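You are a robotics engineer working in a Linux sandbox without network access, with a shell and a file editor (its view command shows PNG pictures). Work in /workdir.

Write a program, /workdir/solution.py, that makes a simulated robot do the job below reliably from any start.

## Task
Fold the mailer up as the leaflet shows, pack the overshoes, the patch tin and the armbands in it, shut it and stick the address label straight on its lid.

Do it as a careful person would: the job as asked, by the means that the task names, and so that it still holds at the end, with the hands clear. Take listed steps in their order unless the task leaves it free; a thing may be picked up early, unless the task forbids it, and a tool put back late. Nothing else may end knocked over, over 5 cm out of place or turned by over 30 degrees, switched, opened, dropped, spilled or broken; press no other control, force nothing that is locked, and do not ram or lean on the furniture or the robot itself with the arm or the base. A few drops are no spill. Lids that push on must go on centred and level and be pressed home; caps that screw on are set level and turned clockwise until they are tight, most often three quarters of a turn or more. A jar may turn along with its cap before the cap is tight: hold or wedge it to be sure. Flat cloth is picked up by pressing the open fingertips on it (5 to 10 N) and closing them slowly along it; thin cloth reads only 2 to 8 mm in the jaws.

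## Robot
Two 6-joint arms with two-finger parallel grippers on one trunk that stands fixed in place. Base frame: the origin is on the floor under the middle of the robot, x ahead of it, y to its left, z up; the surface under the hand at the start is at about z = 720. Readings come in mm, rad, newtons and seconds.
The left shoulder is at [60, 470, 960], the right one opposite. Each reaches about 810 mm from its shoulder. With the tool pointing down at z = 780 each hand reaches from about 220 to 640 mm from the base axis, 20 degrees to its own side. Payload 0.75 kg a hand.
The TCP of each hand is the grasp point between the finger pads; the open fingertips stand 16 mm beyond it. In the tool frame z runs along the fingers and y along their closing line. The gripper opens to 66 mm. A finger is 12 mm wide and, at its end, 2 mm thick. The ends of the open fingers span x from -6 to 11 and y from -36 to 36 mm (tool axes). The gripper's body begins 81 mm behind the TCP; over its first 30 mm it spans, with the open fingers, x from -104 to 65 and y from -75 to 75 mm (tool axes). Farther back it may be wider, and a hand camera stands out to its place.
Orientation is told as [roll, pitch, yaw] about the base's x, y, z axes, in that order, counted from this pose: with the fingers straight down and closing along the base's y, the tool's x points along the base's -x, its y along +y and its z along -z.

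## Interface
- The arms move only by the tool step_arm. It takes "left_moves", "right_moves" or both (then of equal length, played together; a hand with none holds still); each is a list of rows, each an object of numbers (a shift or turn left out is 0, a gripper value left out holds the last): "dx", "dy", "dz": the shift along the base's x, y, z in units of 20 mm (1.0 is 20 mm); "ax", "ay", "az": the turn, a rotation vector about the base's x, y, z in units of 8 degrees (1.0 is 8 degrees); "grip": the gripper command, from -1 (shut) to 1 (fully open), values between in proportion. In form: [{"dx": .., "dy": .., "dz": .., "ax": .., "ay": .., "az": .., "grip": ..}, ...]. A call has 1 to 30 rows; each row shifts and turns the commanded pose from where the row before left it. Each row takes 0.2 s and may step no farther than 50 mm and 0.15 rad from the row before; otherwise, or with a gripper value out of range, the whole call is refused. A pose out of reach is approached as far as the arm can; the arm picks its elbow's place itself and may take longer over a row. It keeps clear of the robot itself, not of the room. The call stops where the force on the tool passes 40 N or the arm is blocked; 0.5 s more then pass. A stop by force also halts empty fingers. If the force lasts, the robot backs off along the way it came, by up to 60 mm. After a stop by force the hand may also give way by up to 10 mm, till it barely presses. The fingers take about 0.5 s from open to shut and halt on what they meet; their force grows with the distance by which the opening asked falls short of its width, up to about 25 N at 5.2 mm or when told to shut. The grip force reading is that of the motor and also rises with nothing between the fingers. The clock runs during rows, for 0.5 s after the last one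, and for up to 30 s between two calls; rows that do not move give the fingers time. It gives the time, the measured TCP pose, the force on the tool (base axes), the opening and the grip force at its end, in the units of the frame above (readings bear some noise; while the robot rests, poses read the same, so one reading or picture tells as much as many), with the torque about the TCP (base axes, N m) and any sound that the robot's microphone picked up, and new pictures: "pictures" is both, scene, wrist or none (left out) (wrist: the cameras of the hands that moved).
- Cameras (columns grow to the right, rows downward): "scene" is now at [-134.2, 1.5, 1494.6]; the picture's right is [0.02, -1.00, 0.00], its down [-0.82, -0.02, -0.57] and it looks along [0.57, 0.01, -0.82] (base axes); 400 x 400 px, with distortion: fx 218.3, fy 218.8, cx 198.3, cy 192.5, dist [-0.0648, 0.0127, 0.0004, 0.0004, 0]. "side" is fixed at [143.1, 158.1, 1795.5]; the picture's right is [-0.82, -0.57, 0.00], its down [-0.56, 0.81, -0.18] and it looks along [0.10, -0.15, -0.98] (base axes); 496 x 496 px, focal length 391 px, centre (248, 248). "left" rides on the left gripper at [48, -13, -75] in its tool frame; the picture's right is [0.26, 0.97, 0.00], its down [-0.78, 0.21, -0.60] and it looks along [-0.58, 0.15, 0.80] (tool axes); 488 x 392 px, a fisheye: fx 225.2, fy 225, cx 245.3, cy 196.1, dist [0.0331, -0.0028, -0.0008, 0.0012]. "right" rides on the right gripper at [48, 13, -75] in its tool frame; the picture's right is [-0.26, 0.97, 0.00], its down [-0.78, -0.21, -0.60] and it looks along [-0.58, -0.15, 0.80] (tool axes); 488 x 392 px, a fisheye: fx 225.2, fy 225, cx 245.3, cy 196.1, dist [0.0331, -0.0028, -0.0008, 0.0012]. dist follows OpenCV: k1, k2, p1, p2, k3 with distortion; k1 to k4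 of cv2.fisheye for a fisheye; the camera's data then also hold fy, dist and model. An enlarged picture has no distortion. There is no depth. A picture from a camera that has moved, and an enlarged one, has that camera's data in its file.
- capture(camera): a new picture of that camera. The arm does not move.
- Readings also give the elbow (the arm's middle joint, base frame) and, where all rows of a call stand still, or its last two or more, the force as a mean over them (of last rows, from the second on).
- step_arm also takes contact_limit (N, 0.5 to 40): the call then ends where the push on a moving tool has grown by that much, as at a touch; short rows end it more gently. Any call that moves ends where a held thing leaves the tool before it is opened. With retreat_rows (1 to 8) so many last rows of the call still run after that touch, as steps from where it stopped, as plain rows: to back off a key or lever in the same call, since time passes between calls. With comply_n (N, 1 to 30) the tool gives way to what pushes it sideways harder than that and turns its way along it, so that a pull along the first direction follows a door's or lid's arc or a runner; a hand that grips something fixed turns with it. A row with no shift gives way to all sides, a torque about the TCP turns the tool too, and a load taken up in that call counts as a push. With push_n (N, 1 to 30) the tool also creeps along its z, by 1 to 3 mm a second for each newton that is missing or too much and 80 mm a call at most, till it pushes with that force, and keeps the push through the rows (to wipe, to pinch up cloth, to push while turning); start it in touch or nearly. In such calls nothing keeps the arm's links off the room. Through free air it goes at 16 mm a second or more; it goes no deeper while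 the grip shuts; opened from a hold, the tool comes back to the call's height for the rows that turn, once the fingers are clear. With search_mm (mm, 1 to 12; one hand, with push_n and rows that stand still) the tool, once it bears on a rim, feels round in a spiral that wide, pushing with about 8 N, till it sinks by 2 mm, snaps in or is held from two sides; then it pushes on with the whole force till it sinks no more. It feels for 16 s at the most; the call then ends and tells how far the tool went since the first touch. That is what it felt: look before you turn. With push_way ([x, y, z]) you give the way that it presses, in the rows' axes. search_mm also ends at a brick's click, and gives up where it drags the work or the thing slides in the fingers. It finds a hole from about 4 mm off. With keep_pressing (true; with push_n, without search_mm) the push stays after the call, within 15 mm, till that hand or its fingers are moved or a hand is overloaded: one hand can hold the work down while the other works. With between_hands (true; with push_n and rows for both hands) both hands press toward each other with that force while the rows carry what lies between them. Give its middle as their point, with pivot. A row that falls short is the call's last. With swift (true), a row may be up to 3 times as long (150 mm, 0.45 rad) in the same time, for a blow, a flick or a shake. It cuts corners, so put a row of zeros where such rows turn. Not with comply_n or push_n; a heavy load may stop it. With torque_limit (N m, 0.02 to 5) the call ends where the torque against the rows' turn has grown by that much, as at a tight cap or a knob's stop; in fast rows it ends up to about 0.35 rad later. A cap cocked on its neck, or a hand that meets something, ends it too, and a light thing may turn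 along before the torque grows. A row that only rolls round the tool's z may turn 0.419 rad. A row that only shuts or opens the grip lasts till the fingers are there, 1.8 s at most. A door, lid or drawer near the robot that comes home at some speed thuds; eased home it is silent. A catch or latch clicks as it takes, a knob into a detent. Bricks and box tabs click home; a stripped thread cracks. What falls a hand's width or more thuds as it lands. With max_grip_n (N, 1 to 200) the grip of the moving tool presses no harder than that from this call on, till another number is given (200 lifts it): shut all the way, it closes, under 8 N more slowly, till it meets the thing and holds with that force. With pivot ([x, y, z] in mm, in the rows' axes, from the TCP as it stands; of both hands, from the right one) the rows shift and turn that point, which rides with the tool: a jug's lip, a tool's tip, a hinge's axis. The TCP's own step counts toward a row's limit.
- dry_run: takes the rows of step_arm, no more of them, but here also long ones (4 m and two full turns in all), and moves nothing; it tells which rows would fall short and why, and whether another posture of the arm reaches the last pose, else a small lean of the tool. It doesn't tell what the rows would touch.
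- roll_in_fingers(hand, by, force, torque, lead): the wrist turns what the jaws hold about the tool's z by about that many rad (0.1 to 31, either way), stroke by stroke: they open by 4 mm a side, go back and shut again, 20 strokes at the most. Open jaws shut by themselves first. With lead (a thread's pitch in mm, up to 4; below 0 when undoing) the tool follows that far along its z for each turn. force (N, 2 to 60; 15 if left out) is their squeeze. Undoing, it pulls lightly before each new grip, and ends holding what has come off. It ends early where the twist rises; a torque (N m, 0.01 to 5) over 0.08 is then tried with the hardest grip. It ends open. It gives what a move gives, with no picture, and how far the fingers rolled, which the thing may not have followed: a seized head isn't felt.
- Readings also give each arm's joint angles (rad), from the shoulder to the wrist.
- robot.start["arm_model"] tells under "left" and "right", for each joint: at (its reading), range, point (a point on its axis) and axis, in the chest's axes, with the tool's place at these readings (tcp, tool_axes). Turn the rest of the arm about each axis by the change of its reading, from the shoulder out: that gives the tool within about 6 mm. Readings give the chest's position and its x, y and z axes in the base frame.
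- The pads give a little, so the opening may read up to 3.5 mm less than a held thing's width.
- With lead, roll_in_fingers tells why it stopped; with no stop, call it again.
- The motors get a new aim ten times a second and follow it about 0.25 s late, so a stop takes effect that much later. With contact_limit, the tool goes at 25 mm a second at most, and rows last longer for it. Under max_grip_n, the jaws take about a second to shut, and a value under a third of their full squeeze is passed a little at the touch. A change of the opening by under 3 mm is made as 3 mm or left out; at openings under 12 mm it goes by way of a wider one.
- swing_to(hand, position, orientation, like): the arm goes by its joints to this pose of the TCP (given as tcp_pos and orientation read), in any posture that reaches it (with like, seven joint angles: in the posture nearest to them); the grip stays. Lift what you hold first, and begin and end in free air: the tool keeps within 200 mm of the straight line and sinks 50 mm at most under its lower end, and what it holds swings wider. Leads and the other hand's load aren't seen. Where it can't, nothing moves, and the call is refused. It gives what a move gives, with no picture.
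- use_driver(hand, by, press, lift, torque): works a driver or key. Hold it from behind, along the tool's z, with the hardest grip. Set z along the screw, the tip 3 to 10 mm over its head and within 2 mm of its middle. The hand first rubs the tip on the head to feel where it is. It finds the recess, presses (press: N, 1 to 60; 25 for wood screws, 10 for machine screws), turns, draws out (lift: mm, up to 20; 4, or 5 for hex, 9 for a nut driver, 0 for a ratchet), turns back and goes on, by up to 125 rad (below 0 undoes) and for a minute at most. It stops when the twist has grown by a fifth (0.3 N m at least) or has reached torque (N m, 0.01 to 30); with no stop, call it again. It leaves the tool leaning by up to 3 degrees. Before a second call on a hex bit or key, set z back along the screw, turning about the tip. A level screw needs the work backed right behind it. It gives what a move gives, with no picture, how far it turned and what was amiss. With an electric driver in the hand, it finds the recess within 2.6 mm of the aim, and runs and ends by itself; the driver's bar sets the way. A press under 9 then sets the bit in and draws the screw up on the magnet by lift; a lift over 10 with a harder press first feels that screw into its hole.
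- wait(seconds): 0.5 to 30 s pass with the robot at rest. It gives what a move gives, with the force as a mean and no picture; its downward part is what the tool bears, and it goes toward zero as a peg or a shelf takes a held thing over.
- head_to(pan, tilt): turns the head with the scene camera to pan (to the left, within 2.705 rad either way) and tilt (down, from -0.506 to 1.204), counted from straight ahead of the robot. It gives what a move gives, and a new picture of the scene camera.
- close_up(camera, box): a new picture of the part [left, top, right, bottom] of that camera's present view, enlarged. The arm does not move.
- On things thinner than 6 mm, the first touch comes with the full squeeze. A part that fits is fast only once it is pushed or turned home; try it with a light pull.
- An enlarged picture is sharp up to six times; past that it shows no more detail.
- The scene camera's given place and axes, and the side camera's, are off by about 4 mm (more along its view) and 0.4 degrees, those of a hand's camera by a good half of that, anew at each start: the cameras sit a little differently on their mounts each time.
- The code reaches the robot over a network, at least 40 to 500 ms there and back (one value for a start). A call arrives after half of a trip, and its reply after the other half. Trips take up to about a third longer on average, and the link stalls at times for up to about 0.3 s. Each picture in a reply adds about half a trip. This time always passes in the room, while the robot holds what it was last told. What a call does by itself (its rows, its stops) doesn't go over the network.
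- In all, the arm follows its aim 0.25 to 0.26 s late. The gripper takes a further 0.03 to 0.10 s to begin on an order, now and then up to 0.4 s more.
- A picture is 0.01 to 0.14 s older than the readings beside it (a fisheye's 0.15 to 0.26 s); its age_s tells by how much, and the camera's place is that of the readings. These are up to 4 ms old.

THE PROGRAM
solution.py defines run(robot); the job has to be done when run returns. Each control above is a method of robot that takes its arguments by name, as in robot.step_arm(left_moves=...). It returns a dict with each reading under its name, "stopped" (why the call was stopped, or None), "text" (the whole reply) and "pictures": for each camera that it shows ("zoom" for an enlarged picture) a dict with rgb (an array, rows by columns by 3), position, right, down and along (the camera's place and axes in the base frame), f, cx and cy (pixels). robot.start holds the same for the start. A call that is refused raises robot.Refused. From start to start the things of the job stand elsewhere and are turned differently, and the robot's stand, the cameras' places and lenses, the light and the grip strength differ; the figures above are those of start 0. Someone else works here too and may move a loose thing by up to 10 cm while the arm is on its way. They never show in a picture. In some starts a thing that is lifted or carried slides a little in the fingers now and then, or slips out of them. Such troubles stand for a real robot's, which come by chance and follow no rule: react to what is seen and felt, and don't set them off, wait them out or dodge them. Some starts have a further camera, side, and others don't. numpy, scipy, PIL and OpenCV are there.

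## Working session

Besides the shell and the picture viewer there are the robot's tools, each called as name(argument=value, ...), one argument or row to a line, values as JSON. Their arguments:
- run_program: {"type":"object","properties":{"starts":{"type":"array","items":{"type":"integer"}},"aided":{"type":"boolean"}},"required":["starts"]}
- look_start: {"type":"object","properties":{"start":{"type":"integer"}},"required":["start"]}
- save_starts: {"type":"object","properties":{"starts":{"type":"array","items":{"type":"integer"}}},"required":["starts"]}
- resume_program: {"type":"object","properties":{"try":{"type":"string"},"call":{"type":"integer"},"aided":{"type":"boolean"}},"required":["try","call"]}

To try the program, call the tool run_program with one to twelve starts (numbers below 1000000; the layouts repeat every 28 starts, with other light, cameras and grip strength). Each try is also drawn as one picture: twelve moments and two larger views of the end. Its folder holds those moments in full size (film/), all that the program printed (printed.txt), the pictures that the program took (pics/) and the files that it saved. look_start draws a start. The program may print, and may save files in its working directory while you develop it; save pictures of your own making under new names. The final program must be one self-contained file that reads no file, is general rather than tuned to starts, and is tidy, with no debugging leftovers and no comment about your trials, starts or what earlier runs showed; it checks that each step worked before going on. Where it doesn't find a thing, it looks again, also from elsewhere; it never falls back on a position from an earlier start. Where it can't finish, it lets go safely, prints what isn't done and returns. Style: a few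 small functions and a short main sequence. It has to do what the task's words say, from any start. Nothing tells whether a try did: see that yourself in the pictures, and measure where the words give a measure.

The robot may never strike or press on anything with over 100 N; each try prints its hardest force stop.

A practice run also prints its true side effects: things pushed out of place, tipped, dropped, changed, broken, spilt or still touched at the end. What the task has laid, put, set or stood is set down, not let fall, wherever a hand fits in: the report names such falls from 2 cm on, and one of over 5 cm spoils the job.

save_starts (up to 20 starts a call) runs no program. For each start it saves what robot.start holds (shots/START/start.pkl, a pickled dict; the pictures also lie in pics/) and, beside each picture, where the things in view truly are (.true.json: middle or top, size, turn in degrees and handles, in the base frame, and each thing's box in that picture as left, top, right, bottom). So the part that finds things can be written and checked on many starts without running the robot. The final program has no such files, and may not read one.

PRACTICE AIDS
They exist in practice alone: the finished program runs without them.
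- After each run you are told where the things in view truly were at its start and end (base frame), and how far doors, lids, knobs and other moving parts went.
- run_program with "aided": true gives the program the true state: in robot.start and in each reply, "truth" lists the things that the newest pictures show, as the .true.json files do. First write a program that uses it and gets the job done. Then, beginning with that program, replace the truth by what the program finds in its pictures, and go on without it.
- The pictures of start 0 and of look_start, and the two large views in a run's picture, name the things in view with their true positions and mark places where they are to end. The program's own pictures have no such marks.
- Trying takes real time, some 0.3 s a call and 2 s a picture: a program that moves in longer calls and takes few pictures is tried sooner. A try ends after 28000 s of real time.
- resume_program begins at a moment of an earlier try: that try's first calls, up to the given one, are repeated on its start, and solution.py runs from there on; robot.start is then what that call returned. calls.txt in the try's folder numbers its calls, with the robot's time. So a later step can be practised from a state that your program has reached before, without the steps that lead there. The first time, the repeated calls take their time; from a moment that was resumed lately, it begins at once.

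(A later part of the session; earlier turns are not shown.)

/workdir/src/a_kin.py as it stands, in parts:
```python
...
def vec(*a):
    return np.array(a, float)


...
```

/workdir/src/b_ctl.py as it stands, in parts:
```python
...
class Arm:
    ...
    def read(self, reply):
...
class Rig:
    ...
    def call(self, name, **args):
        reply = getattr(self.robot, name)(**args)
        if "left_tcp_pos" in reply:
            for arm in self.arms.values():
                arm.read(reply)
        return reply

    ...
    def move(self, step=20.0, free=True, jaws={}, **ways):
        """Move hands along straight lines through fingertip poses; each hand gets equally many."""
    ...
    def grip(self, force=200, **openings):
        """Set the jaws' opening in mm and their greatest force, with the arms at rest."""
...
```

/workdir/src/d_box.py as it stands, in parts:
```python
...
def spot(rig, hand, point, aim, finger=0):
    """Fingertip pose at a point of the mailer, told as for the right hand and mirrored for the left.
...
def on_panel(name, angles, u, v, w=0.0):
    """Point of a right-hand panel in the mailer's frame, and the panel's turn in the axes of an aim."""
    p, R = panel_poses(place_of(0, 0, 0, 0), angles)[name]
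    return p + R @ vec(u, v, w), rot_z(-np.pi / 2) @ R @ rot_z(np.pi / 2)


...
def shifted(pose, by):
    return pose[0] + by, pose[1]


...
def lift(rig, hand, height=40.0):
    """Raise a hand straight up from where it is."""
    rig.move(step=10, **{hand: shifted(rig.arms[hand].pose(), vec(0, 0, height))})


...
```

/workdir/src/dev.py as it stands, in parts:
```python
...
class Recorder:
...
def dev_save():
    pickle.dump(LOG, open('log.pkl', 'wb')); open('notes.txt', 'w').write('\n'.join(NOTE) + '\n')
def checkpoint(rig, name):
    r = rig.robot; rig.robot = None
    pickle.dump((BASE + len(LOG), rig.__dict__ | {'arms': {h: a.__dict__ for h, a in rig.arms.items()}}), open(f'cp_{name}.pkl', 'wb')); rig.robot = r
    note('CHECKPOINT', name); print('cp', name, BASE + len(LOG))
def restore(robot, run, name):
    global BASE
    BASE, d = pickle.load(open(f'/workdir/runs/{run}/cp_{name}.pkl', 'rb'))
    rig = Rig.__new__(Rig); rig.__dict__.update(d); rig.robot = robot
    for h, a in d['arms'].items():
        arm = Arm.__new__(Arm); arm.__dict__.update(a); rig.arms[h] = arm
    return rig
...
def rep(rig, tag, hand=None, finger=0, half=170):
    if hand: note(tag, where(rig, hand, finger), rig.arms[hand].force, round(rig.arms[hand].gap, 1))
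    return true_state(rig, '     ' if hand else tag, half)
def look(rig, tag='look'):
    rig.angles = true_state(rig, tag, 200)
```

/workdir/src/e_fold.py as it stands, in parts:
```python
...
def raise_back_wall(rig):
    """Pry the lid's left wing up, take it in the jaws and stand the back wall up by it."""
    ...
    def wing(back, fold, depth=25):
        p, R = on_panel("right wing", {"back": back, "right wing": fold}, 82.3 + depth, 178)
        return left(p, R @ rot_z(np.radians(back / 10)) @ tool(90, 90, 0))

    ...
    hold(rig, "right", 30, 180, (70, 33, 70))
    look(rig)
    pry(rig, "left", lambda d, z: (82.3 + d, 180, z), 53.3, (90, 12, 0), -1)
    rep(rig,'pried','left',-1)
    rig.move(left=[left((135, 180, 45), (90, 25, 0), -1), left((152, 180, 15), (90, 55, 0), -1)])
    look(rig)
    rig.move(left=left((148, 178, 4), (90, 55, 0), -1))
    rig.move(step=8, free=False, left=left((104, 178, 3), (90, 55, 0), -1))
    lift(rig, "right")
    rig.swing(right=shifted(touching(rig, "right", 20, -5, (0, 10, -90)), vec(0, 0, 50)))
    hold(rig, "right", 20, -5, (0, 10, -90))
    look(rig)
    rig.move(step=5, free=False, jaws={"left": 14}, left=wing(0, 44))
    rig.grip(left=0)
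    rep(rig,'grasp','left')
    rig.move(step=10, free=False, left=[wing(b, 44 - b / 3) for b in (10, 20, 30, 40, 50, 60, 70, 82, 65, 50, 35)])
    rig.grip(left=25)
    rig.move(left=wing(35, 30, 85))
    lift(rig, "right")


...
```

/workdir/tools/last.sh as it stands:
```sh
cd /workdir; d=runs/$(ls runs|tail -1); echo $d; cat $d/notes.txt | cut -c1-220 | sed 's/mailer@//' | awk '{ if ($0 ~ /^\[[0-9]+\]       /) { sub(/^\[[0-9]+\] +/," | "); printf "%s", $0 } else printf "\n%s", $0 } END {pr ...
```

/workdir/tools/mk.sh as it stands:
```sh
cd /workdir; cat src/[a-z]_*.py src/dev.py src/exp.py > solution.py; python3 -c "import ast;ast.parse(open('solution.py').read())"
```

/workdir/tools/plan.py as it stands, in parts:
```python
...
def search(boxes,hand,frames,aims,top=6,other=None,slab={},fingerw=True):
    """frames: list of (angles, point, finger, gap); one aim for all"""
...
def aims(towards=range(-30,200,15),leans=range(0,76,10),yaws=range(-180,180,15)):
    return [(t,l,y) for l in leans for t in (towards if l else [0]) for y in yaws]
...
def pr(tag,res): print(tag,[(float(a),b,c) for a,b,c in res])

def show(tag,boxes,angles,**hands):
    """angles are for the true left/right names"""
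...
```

```bash
cd /workdir; sh tools/last.sh
```

```text
runs/025_start9

[109] x [38.1  7.  48.2] [-0.8  5.9  0.1] 0.0 | Rwato=1 li=2 bawa=137 Lliwi=20 Rbaea=-3 Lbaea=-2 [373.0, 32.0, 722.0],-90.0,0
[111] 8 [39.1 11.1 42.3] [-6.9  6.2  9.2] 0.0 | Rwato=1 bawa=138 li=1 Lliwi=20 Lbaea=-4 Rbaea=-5 [372.0, 32.0, 722.0],-89.0,0
[113] 14 [40.8 14.7 37.9] [ 5.8 -2.2  9.8] 0.0 | Rwato=1 bawa=140 li=1 Lbaea=-7 Lliwi=20 Rbaea=-7 [372.0, 32.0, 722.0],-89.0,0
[115] 20 [40.3 16.2 34.2] [ 8.4  0.  12.6] 0.0 | Rwato=1 bawa=142 Lbaea=-11 li=1 Lliwi=20 Rbaea=-11 [372.0, 32.0, 721.0],-89.0,0
[117] 25 [39.9 14.4 32.2] [ 9.5  1.3 17.1] 0.0 | Rwato=1 bawa=145 Lbaea=-18 li=1 Lliwi=20 Rbaea=-18 [372.0, 32.0, 721.0],-89.0,0
[119] 30 [39.8 13.2 29.8] [11.3  4.4 21.9] 0.0 | Rwato=1 bawa=148 Lbaea=-27 li=1 Lliwi=20 Rbaea=-27 [372.0, 32.0, 721.0],-89.0,0
[121] 30 [40.1 12.2 28.7] [18.9 -0.9 11.7] 0.0 | Rwato=1 bawa=150 Lbaea=-32 li=1 Lliwi=20 Rbaea=-32 [372.0, 32.0, 721.0],-89.0,0
[123] 30 [41.   5.1 28.2] [16.   1.2  7.3] 0.0 | Rwato=1 bawa=151 Lbaea=-38 li=1 Lliwi=20 Rbaea=-38 [367.0, 33.0, 722.0],-87.0,0
[127] look Rwato=1 Lliwi=20 li=1 Rbaea=-17 Lbaea=-17 bawa=89 tufl=-1 [357.0, 35.0, 722.0],-84.0,0
```

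```bash
cd /workdir
cat > src/exp.py <<'E'
def run(robot):
    robot=Recorder(robot); rig=restore(robot,'024_start9','held')
    def behind(angle, u, radius, aim):
        return spot(rig, "left", on_panel("back", {"back": angle}, u, 54 + radius, -5)[0], aim)
    way = ((40, 60, 130, (95, 68, 95)),(70, 55, 105, (105, 65, 110)), (90, 55, 90, (110, 58, 120)), (105, 55, 78, (108, 53, 120)),
           (128, 50, 66, (105, 48, 120)), (140, 45, 64, (102, 40, 120)), (153, 40, 64, (100, 34, 120)))
    W=[behind(*w) for w in way]
    try:
        for depth,wait in ((0,0),(0,0),(0,20),(14,0),(24,0),(24,10)):
            rig.move(step=10, free=False, left=W[1:])
            if depth: rig.move(step=4, free=False, left=shifted(W[-1],vec(-depth*0.5,0,-depth)))
            if wait: rig.call('wait',seconds=wait)
            rep(rig,f'{depth} {wait}','left')
            rig.move(step=10, free=False, left=W[::-1]); look(rig)
    except Exception: traceback.print_exc()
    finally: dev_save()
E
sh tools/mk.sh
```

```text
(no output)
```

resume_program(
  try="024_start9",
  call=108,
  aided=true,
)

```text
start 9: the program ran to its end; ended at 290 s after 29 calls; force stops 0; side effects: mailer right side is still touched; picture: runs/026_start9/film.png
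truly, at the start (base frame, mm): mailer middle [333.0, 29.0, 721.0], turned -91.0 degrees; overshoes middle [394.0, 490.0, 737.0], turned 93.0 degrees; mailer inside top [337.0, 29.0, 723.0], turned -91.0 degrees; patch tin middle [415.0, 392.0, 737.0], turned 9.0 degrees; armbands middle [418.0, 314.0, 737.0], turned 14.0 degrees; address label middle [368.0, -263.0, 795.0], turned -118.0 degrees; mailer front wall middle [247.0, 30.0, 721.0], turned to 0.0 degrees (shut 90.0, open 0.0); mailer right front ear middle [247.0, -83.0, 721.0], turned to -0.0 degrees (shut 90.0, open 0.0); small order board middle [408.0, 406.0, 724.0], turned 9.0 degrees; mailer right outer wall middle [331.0, -96.0, 721.0], turned to -0.0 degrees (shut 90.0, open 0.0); mailer back wall middle [418.0, 29.0, 721.0], turned to -0.0 degrees (shut 90.0, open 0.0); mailer left front ear middle [250.0, 144.0, 721.0], turned to -0.0 degrees (shut 90.0, open 0.0); mailer left outer wall middle [334.0, 154.0, 721.0], turned to -0.0 degrees (shut 90.0, open 0.0); mailer right wall top middle [331.0, -130.0, 721.0], turned to 0.0 degrees (shut 90.0, open 0.0); mailer right back ear middle [416.0, -85.0, 721.0], turned to 0.0 degrees (shut 90.0, open 0.0); mailer left wall top middle [334.0, 189.0, 721.0], turned to 0.0 degrees (shut 90.0, open 0.0)
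truly, at the end (base frame, mm): mailer middle [359.0, 36.0, 722.0], turned -85.0 degrees; overshoes middle [393.0, 492.0, 737.0], turned 93.0 degrees; mailer inside top [363.0, 36.0, 723.0], turned -85.0 degrees; patch tin middle [414.0, 394.0, 737.0], turned 9.0 degrees; armbands middle [416.0, 315.0, 737.0], turned 14.0 degrees; address label middle [368.0, -263.0, 795.0], turned -118.0 degrees; mailer right wall top middle [374.0, -123.0, 721.0], turned to 1.4 degrees (shut 90.0, open 0.0); mailer right outer wall middle [371.0, -89.0, 721.0], turned to -0.2 degrees (shut 90.0, open 0.0); mailer right inner wall middle [377.0, -157.0, 722.0], turned to -0.0 degrees (shut 90.0, open 0.0); mailer right front ear middle [286.0, -85.0, 722.0], turned to 0.1 degrees (shut 90.0, open 0.0); mailer right back ear middle [430.0, -71.0, 752.0], turned to -13.9 degrees (shut 90.0, open 0.0); mailer lid middle [415.0, 41.0, 837.0], turned to 0.6 degrees (shut 90.0, open 0.0); mailer left lid wing middle [397.0, 144.0, 837.0], turned to 20.5 degrees (shut 90.0, open 0.0); mailer left back ear middle [408.0, 154.0, 752.0], turned to -13.9 degrees (shut 90.0, open 0.0); mailer right lid wing middle [425.0, -64.0, 837.0], turned to 0.1 degrees (shut 90.0, open 0.0); mailer back wall middle [413.0, 41.0, 753.0], turned to 88.4 degrees (shut 90.0, open 0.0)
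truly, parts that move: mailer front wall turns from 90 (shut) to 0 (open) degrees: 0 at the start, 0 to 0 on the way, 0 at the end; mailer right front ear turns from 90 (shut) to 0 (open) degrees: -0 at the start, -0 to 0.1 on the way, 0.1 at the end; mailer right outer wall turns from 90 (shut) to 0 (open) degrees: -0 at the start, -0.2 to -0 on the way, -0.2 at the end; mailer back wall turns from 90 (shut) to 0 (open) degrees: -0 at the start, -0 to 149 on the way, 88.4 at the end; mailer left front ear turns from 90 (shut) to 0 (open) degrees: -0 at the start, -0 to -0 on the way, -0 at the end; mailer left outer wall turns from 90 (shut) to 0 (open) degrees: -0 at the start, -0 to -0 on the way, -0 at the end; mailer right wall top turns from 90 (shut) to 0 (open) degrees: 0 at the start, 0 to 1.4 on the way, 1.4 at the end; mailer right back ear turns from 90 (shut) to 0 (open) degrees: 0 at the start, -30.4 to 0.1 on the way, -13.9 at the end
```

```bash
cd /workdir; sh tools/last.sh
```

```text
runs/026_start9

[109] 0 0 [38.1  7.  48.2] [-0.8  5.9  0.1] 0.0 | Rwato=1 li=2 bawa=137 Lliwi=20 Rbaea=-3 Lbaea=-2 [373.0, 32.0, 722.0],-90.0,0
[112] look Rwato=1 Lliwi=20 li=1 Rbaea=-1 Lbaea=-1 tufl=-1 bawa=69 [371.0, 32.0, 722.0],-89.0,0
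[113] 0 0 [39.2 11.9 45.6] [2.3 2.6 0.1] 0.0 | Rwato=1 bawa=137 li=1 Lliwi=20 Lbaea=-2 Rbaea=-2 [371.0, 32.0, 722.0],-89.0,0
[116] look Rwato=1 Lliwi=20 li=1 Rbaea=-1 Lbaea=-1 tufl=-1 bawa=73 [369.0, 33.0, 722.0],-88.0,0
[118] 0 20 [32.6 12.8 48.2] [ 2.2 -1.  -2.7] 0.0 | Rwato=1 bawa=133 li=1 Lliwi=20 Rbaea=-1 Lbaea=-1 [368.0, 33.0, 722.0],-88.0,0
[121] look Rwato=1 Lliwi=20 Rbaea=-1 li=1 Lbaea=-1 bawa=77 tufl=-1 [367.0, 34.0, 722.0],-88.0,0
[123] 14 0 [34.1 13.7 37.1] [10.7 -2.2 13.6] 0.0 | Rwato=1 bawa=141 li=1 Lbaea=-8 Rbaea=-8 Lliwi=20 [367.0, 34.0, 721.0],-88.0,0
[126] look Rwato=1 Rbaea=-1 li=1 Lliwi=20 Lbaea=-1 bawa=80 tufl=-1 [363.0, 35.0, 722.0],-86.0,0
[128] 24 0 [32.5 18.4 31.2] [ 7.7  1.4 16.3] 0.0 | Rwato=1 bawa=142 li=1 Lbaea=-11 Rbaea=-11 Lliwi=20 [363.0, 35.0, 721.0],-86.0,0
[131] look Rwato=1 Rbaea=-2 Lliwi=20 bawa=82 Lbaea=-2 tufl=-1 [361.0, 35.0, 722.0],-85.0,0
[134] 24 10 [32.5 16.9 26.3] [ 6.9  0.1 13.7] 0.0 | Rwato=1 bawa=149 Lbaea=-30 li=1 Rbaea=-30 Lliwi=20 [361.0, 35.0, 721.0],-85.0,0
[137] look Rwato=1 Rbaea=-14 Lliwi=20 Lbaea=-14 bawa=88 [359.0, 36.0, 722.0],-85.0,0
```

```bash
cd /workdir
cat > src/exp.py <<'E'
def run(robot):
    robot=Recorder(robot); rig=restore(robot,'023_start9','120')
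    def behind(angle, u, radius, aim):
        return spot(rig, "left", on_panel("back", {"back": angle}, u, 54 + radius, -5)[0], aim)
    way = ((35, 60, 130, (95, 68, 95)),(70, 55, 105, (105, 65, 110)), (90, 55, 90, (110, 58, 120)), (105, 55, 75, (108, 53, 120)),
           (128, 55, 58, (105, 48, 120)))
    W=[behind(*w) for w in way]
    try:
        for k,(cycles,wait) in enumerate(((0,15),(0,30),(4,0),(0,90),(6,0))):
            if k: rig.move(step=15, free=False, left=W[1:])
            if cycles: rig.move(step=15, free=False, left=(W[-2:0:-1]+W[2:])*cycles)
            for _ in range(wait//15): rig.call('wait',seconds=15)
            rep(rig,f'{cycles} {wait}','left')
            rig.move(step=15, free=False, left=W[::-1]); look(rig)
        rig.call('wait',seconds=30); look(rig)
    except Exception: traceback.print_exc()
    finally: dev_save()
E
sh tools/mk.sh
```

```text
(no output)
```

resume_program(
  try="023_start9",
  call=102,
  aided=true,
)

```text
start 9: the program ran to its end; ended at 418 s after 37 calls; force stops 0; side effects: mailer is still touched; picture: runs/027_start9/film.png
truly, at the start (base frame, mm): mailer middle [333.0, 29.0, 721.0], turned -91.0 degrees; overshoes middle [394.0, 490.0, 737.0], turned 93.0 degrees; mailer inside top [337.0, 29.0, 723.0], turned -91.0 degrees; patch tin middle [415.0, 392.0, 737.0], turned 9.0 degrees; armbands middle [418.0, 314.0, 737.0], turned 14.0 degrees; address label middle [368.0, -263.0, 795.0], turned -118.0 degrees; mailer front wall middle [247.0, 30.0, 721.0], turned to 0.0 degrees (shut 90.0, open 0.0); mailer right front ear middle [247.0, -83.0, 721.0], turned to -0.0 degrees (shut 90.0, open 0.0); small order board middle [408.0, 406.0, 724.0], turned 9.0 degrees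; mailer right outer wall middle [331.0, -96.0, 721.0], turned to -0.0 degrees (shut 90.0, open 0.0); mailer back wall middle [418.0, 29.0, 721.0], turned to -0.0 degrees (shut 90.0, open 0.0); mailer left front ear middle [250.0, 144.0, 721.0], turned to -0.0 degrees (shut 90.0, open 0.0); mailer left outer wall middle [334.0, 154.0, 721.0], turned to -0.0 degrees (shut 90.0, open 0.0); mailer right wall top middle [331.0, -130.0, 721.0], turned to 0.0 degrees (shut 90.0, open 0.0); mailer right back ear middle [416.0, -85.0, 721.0], turned to 0.0 degrees (shut 90.0, open 0.0); mailer left wall top middle [334.0, 189.0, 721.0], turned to 0.0 degrees (shut 90.0, open 0.0)
truly, at the end (base frame, mm): mailer middle [374.0, 30.0, 721.0], turned -90.0 degrees; overshoes middle [394.0, 490.0, 737.0], turned 93.0 degrees; mailer inside top [378.0, 30.0, 723.0], turned -90.0 degrees; patch tin middle [415.0, 392.0, 737.0], turned 9.0 degrees; armbands middle [418.0, 314.0, 737.0], turned 14.0 degrees; address label middle [368.0, -263.0, 795.0], turned -118.0 degrees; mailer front wall middle [288.0, 31.0, 722.0], turned to 0.1 degrees (shut 90.0, open 0.0); mailer left lid wing middle [465.0, 133.0, 832.0], turned to 20.0 degrees (shut 90.0, open 0.0); mailer lid middle [471.0, 30.0, 828.0], turned to 1.0 degrees (shut 90.0, open 0.0); mailer back wall middle [440.0, 30.0, 751.0], turned to 67.4 degrees (shut 90.0, open 0.0); mailer right front ear middle [289.0, -83.0, 722.0], turned to 0.1 degrees (shut 90.0, open 0.0); mailer left back ear middle [440.0, 144.0, 749.0], turned to 0.1 degrees (shut 90.0, open 0.0); mailer left front ear middle [290.0, 145.0, 722.0], turned to 0.1 degrees (shut 90.0, open 0.0); mailer right outer wall middle [373.0, -95.0, 721.0], turned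 to 0.0 degrees (shut 90.0, open 0.0); mailer tuck flap middle [501.0, 29.0, 903.0], turned to -0.7 degrees (shut 90.0, open 0.0); mailer left outer wall middle [375.0, 155.0, 721.0], turned to 0.0 degrees (shut 90.0, open 0.0)
truly, parts that move: mailer front wall turns from 90 (shut) to 0 (open) degrees: 0 at the start, 0 to 0.1 on the way, 0.1 at the end; mailer right front ear turns from 90 (shut) to 0 (open) degrees: -0 at the start, -0 to 0.1 on the way, 0.1 at the end; mailer right outer wall turns from 90 (shut) to 0 (open) degrees: -0 at the start, -0 to -0 on the way, 0 at the end; mailer back wall turns from 90 (shut) to 0 (open) degrees: -0 at the start, -0 to 120.8 on the way, 67.4 at the end; mailer left front ear turns from 90 (shut) to 0 (open) degrees: -0 at the start, -0 to 0.2 on the way, 0.1 at the end; mailer left outer wall turns from 90 (shut) to 0 (open) degrees: -0 at the start, -0 to 0.1 on the way, 0 at the end; mailer right wall top turns from 90 (shut) to 0 (open) degrees: 0 at the start, 0 to 0.6 on the way, 0.6 at the end; mailer right back ear turns from 90 (shut) to 0 (open) degrees: 0 at the start, 0 to 0.1 on the way, 0.1 at the end
```

```bash
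cd /workdir; sh tools/last.sh
```

```text
runs/027_start9

[103] 0 15 [54.1 24.5 56.5] [ 6.5 -2.  -3.8] 0.0 | Lliwi=20 bawa=121 li=2 Lwato=1 [374.0, 29.0, 721.0],-91.0,0
[106] look Lliwi=20 li=1 bawa=68 tufl=-1 [374.0, 29.0, 721.0],-91.0,0
[109] 0 30 [54.2 25.8 58.2] [ 3.1 -0.3 -2.9] 0.0 | Lliwi=20 li=1 bawa=119 Lwato=1 [374.0, 30.0, 721.0],-91.0,0
[112] look Lliwi=20 li=1 bawa=67 tufl=-1 [374.0, 30.0, 721.0],-91.0,0
[116] 4 0 [54.3 26.2 55.5] [13.7 -7.  -6.1] 0.0 | Lliwi=20 bawa=120 li=1 Lwato=1 [374.0, 30.0, 721.0],-91.0,0
[119] look Lliwi=20 li=1 bawa=67 tufl=-1 [374.0, 30.0, 721.0],-91.0,0
[126] 0 90 [54.2 27.3 60.6] [ 1.9 -0.4 -0.4] 0.0 | Lliwi=20 li=1 bawa=117 Lwato=1 [374.0, 30.0, 721.0],-90.0,0
[129] look Lliwi=20 li=1 bawa=68 tufl=-1 [374.0, 30.0, 721.0],-90.0,0
[134] 6 0 [53.3 27.2 55.1] [13.6 -6.  -6.8] 0.0 | Lliwi=20 bawa=119 li=1 Lwato=1 [374.0, 30.0, 721.0],-90.0,0
[137] look Lliwi=20 li=1 bawa=67 tufl=-1 [374.0, 30.0, 721.0],-90.0,0
[139] look Lliwi=20 li=1 bawa=67 tufl=-1 [374.0, 30.0, 721.0],-90.0,0
```

```bash
cd /workdir
python3 - <<'E'
s=open('src/e_fold.py').read()
a=s.index("    rig.move(step=10, free=False, left=[wing(b, 44 - b / 3)")
b=s.index('    lift(rig, "right")\n\n\ndef crease_back')
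s=s[:a]+'''    checkpoint(rig,'grasp')
    rig.move(step=10, free=False, left=[wing(b, f) for b, f in ((10, 40), (20, 34), (30, 26), (40, 18), (50, 8), (60, -4), (70, -14), (80, -20))]); rep(rig,'up','left')
    rig.call("wait", seconds=8); rep(rig,'up','left')
    rig.move(step=10, free=False, left=[wing(b, f) for b, f in ((65, -10), (50, 0))])
    rig.grip(left=25)
    rig.move(left=wing(50, 3, 85))
'''+s[b:]
open('src/e_fold.py','w').write(s)
E
cat > src/exp.py <<'E'
def run(robot):
    robot=Recorder(robot); rig=restore(robot,'008_start9','cal')
    try:
        look(rig); raise_back_wall(rig); look(rig); checkpoint(rig,'raised')
    except Exception: traceback.print_exc()
    finally: dev_save()
E
sh tools/mk.sh
```

```text
(no output)
```

resume_program(
  try="008_start9",
  call=51,
  aided=true,
)

```text
start 9: the program ran to its end; ended at 141 s after 33 calls; force stops 0; side effects: none; picture: runs/028_start9/film.png
truly, at the start (base frame, mm): mailer middle [333.0, 29.0, 721.0], turned -91.0 degrees; overshoes middle [394.0, 490.0, 737.0], turned 93.0 degrees; mailer inside top [337.0, 29.0, 723.0], turned -91.0 degrees; patch tin middle [415.0, 392.0, 737.0], turned 9.0 degrees; armbands middle [418.0, 314.0, 737.0], turned 14.0 degrees; address label middle [368.0, -263.0, 795.0], turned -118.0 degrees; mailer front wall middle [247.0, 30.0, 721.0], turned to 0.0 degrees (shut 90.0, open 0.0); mailer right front ear middle [247.0, -83.0, 721.0], turned to -0.0 degrees (shut 90.0, open 0.0); small order board middle [408.0, 406.0, 724.0], turned 9.0 degrees; mailer right outer wall middle [331.0, -96.0, 721.0], turned to -0.0 degrees (shut 90.0, open 0.0); mailer back wall middle [418.0, 29.0, 721.0], turned to -0.0 degrees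 (shut 90.0, open 0.0); mailer left front ear middle [250.0, 144.0, 721.0], turned to -0.0 degrees (shut 90.0, open 0.0); mailer left outer wall middle [334.0, 154.0, 721.0], turned to -0.0 degrees (shut 90.0, open 0.0); mailer right wall top middle [331.0, -130.0, 721.0], turned to 0.0 degrees (shut 90.0, open 0.0); mailer right back ear middle [416.0, -85.0, 721.0], turned to 0.0 degrees (shut 90.0, open 0.0); mailer left wall top middle [334.0, 189.0, 721.0], turned to 0.0 degrees (shut 90.0, open 0.0)
truly, at the end (base frame, mm): mailer middle [330.0, 29.0, 721.0], turned -90.0 degrees; overshoes middle [394.0, 490.0, 737.0], turned 93.0 degrees; mailer inside top [334.0, 29.0, 723.0], turned -90.0 degrees; patch tin middle [415.0, 392.0, 737.0], turned 9.0 degrees; armbands middle [418.0, 314.0, 737.0], turned 14.0 degrees; address label middle [368.0, -263.0, 795.0], turned -118.0 degrees; mailer left lid wing middle [474.0, 135.0, 794.0], turned to 2.5 degrees (shut 90.0, open 0.0); mailer front wall middle [245.0, 28.0, 722.0], turned to 0.9 degrees (shut 90.0, open 0.0); mailer back wall middle [409.0, 30.0, 741.0], turned to 38.1 degrees (shut 90.0, open 0.0); mailer right outer wall middle [331.0, -96.0, 722.0], turned to 0.2 degrees (shut 90.0, open 0.0); mailer left back ear middle [407.0, 143.0, 740.0], turned to 0.0 degrees (shut 90.0, open 0.0); mailer right front ear middle [247.0, -85.0, 722.0], turned to 0.5 degrees (shut 90.0, open 0.0); mailer right back ear middle [409.0, -84.0, 740.0], turned to 0.1 degrees (shut 90.0, open 0.0); mailer right wall top middle [331.0, -131.0, 722.0], turned to -0.0 degrees (shut 90.0, open 0.0); mailer left outer wall middle [329.0, 154.0, 722.0], turned to 0.0 degrees (shut 90.0, open 0.0); mailer lid middle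 [475.0, 30.0, 793.0], turned to 0.1 degrees (shut 90.0, open 0.0)
truly, parts that move: mailer front wall turns from 90 (shut) to 0 (open) degrees: 0 at the start, 0 to 0.9 on the way, 0.9 at the end; mailer right front ear turns from 90 (shut) to 0 (open) degrees: -0 at the start, -0 to 0.5 on the way, 0.5 at the end; mailer right outer wall turns from 90 (shut) to 0 (open) degrees: -0 at the start, -0 to 0.6 on the way, 0.2 at the end; mailer back wall turns from 90 (shut) to 0 (open) degrees: -0 at the start, -0 to 78 on the way, 38.1 at the end; mailer left front ear turns from 90 (shut) to 0 (open) degrees: -0 at the start, -0 to -0 on the way, 0 at the end; mailer left outer wall turns from 90 (shut) to 0 (open) degrees: -0 at the start, -0 to -0 on the way, 0 at the end; mailer right wall top turns from 90 (shut) to 0 (open) degrees: 0 at the start, 0 to 0 on the way, -0 at the end; mailer right back ear turns from 90 (shut) to 0 (open) degrees: 0 at the start, 0 to 0.1 on the way, 0.1 at the end
cp grasp 75
cp raised 84
```

```bash
cd /workdir; sh tools/last.sh
```

```text
runs/028_start9

[52] look [333.0, 29.0, 721.0],-91.0,0
[52] true_off [-2.9  2.   0.5]
[57] look [334.0, 31.0, 722.0],-91.0,0
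[62] pried [123.3 186.1  32.7] [-3.9  9.6 -4.6] 66.1 | Lliwi=38 [335.0, 31.0, 722.0],-91.0,0
[65] look Lliwi=16 [335.0, 31.0, 722.0],-91.0,0
[72] look Lliwi=18 [333.0, 30.0, 721.0],-92.0,0
[74] grasp [ 98.6 176.6  17.6] [-6.1  0.8 -5.4] 2.0 | Lliwi=43 [333.0, 30.0, 721.0],-92.0,0
[75] CHECKPOINT grasp
[76] up [105.5  83.1 118.9] [ 15.2  -6.5 -14.4] 2.0 | Lliwi=-19 bawa=77 li=4 tufl=-1 [332.0, 32.0, 721.0],-91.0,0
[78] up [103.7  83.6 119.5] [  9.9  -3.  -12.9] 2.0 | Lliwi=-20 bawa=78 li=3 tufl=-1 [332.0, 32.0, 722.0],-90.0,0
[84] look Lliwi=2 frwa=1 bawa=38 [330.0, 29.0, 721.0],-90.0,0
[84] CHECKPOINT raised
```

```bash
cd /workdir
cat > /tmp/p1.py <<'E'
exec(open('/workdir/tools/plan.py').read())
boxes=[(373,-80,-90),(373,90,-90)]
ang={'back':88}
# holder for the front wall (right), worker left at the end pose
A=aims(range(30,106,15),range(20,51,10),range(-180,180,15))
for pt in ((45,20,5),(60,18,5)):
    fr=[({'back':88,'front':f},pt,0,0) for f in (90,120,150)]
    pr(f'hold {pt}',search(boxes,'right',fr,A,top=5,other=((30,-12,35),(20,30,-70))))
for aim in ((0,12,-90),(10,12,-80)):
  show('pry',boxes,ang,left=((30,-125,3),aim,-1,66),right=((55,20,5),(60,40,60)))
  show('pry40',boxes,{'back':88,'front':40},left=((30,-88,40),aim,-1,66),right=((55,20,5),(60,40,60)))
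A=aims(range(-30,91,15),range(10,51,10),range(-180,180,15))
fr=[({'back':88,'front':f},on_panel('front',{'front':f},30,-54-50,-5)[0],0,0) for f in (100,125,150)]
pr('over',search(boxes,'left',fr,A,top=6,other=((55,20,5),(60,40,60)),fingerw=False))
E
time python3 /tmp/p1.py
```

```text
hold (45, 20, 5) [(-3.1, (30, 20, -180), 'finger4'), (-3.5, (30, 20, -60), 'panel0'), (-3.7, (75, 40, -30), 'panel0'), (-3.9, (45, 20, -180), 'panel0'), (-4.1, (30, 20, 165), 'finger5')]
hold (60, 18, 5) [(-2.0, (90, 50, 90), 'panel0'), (-2.5, (45, 20, 150), 'panel3'), (-2.9, (30, 20, -180), 'finger2'), (-3.1, (90, 50, 0), 'panel1'), (-3.5, (75, 30, -30), 'panel3')]
pry l12(-0.2,1.0,2.9) r14(2.4,0.3,-2.7) 2 L rail-deck | l9(-0.4,0.6,3.0) r-13(0.8,0.1,-0.8) 2 L rail-deck
pry40 l21(-0.2,1.1,2.8) r14(2.4,0.3,-2.7) 2 R rail-R wing | l24(-0.3,0.7,2.8) r-13(0.8,0.1,-0.8) 2 R rail-R wing
pry l26(-0.2,1.0,2.8) r14(2.4,0.3,-2.7) -0 L rail-deck | l28(-0.3,0.5,2.8) r-13(0.8,0.1,-0.8) -0 L rail-deck
pry40 l28(-0.2,1.1,2.7) r14(2.4,0.3,-2.7) 2 R rail-R wing | l44(-0.3,0.6,2.6) r-13(0.8,0.1,-0.8) 2 R rail-R wing
over [(26.4, (15, 20, -75), 'panel2'), (20.7, (15, 30, 0), 'ik5'), (20.7, (15, 30, 15), 'panel2'), (20.4, (0, 30, -45), 'panel2'), (20.3, (15, 30, -30), 'ik5'), (20.2, (15, 30, -45), 'ik5')]
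real	0m7.325s
user	0m7.365s
sys	0m0.056s
```

```bash
cd /workdir; cat > /tmp/p1.py <<'E'
exec(open('/workdir/tools/plan.py').read())
boxes=[(376,-80,-90),(376,90,-90)]
A=aims(range(0,106,15),range(10,51,10),range(-180,180,15))
for pt in ((45,-15,5),):
    fr=[({'back':88,'front':f},pt,0,0) for f in (40,95)]
    pr(f'hold {pt}',search(boxes,'right',fr,A,top=5,other=((30,-62,45),(0,12,-90))))
# back ear sweep
def ear(name,e,r,z,b=88):
    a={'back':b,'front':88,'right '+name+' ear':e}
    return a,on_panel('right '+name+' ear',a,90+r,(54+z)*(1 if name=='back' else -1),-6)[0],0,0
A=aims(range(-45,136,15),range(10,71,10),range(-180,180,15))
for e in (-20,20,60,100,150):
    pr(f'back ear {e}',search(boxes,'right',[ear('back',e,38,20)],A,top=5,fingerw=True))
A=aims(range(-45,181,15),range(0,41,10),range(-180,180,15))
pr(f'front ear',search(boxes,'right',[ear('front',e,38,20) for e in (-20,40,90,150)],A,top=5,fingerw=False))
E
time python3 /tmp/p1.py
```

```text
hold (45, -15, 5) [(9.0, (90, 20, -180), 'panel0'), (8.5, (90, 30, -180), 'finger3'), (7.6, (75, 30, -90), 'panel0'), (7.6, (75, 30, -45), 'panel1'), (6.9, (75, 30, -60), 'panel2')]
back ear -20 [(7.8, (30, 40, 75), 'ik0'), (6.8, (120, 30, 90), 'panel0'), (5.6, (15, 50, -15), 'panel1'), (3.9, (15, 50, -60), 'panel0'), (3.4, (15, 50, 15), 'panel0')]
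back ear 20 [(6.8, (105, 30, 60), 'FEEDER0'), (4.8, (120, 30, 75), 'panel0'), (4.0, (-15, 40, -165), 'panel0'), (3.9, (30, 50, 75), 'FEEDER1'), (3.8, (30, 50, 60), 'FEEDER0')]
back ear 60 [(13.5, (30, 50, 150), 'finger0'), (9.6, (30, 40, -180), 'finger0'), (9.1, (30, 50, 135), 'finger1'), (8.6, (15, 50, 120), 'finger0'), (7.6, (30, 40, 165), 'finger1')]
back ear 100 [(16.8, (30, 40, -180), 'ik0'), (16.7, (30, 40, -165), 'ik1'), (16.6, (30, 40, 165), 'ik0'), (16.5, (30, 40, -150), 'ik1'), (16.4, (30, 40, -135), 'ik1')]
back ear 150 [(13.9, (0, 30, -135), 'panel0'), (13.9, (0, 30, 135), 'panel0'), (13.8, (0, 40, -180), 'panel0'), (13.4, (0, 30, -180), 'panel0'), (13.4, (15, 30, -135), 'panel1')]
front ear [(17.2, (0, 10, 120), 'panel2'), (16.8, (-15, 20, -45), 'deck0'), (16.4, (15, 10, 120), 'panel2'), (16.3, (0, 10, -90), 'panel2'), (16.3, (0, 10, 90), 'panel2')]
real	0m21.289s
user	0m21.429s
sys	0m0.040s
```

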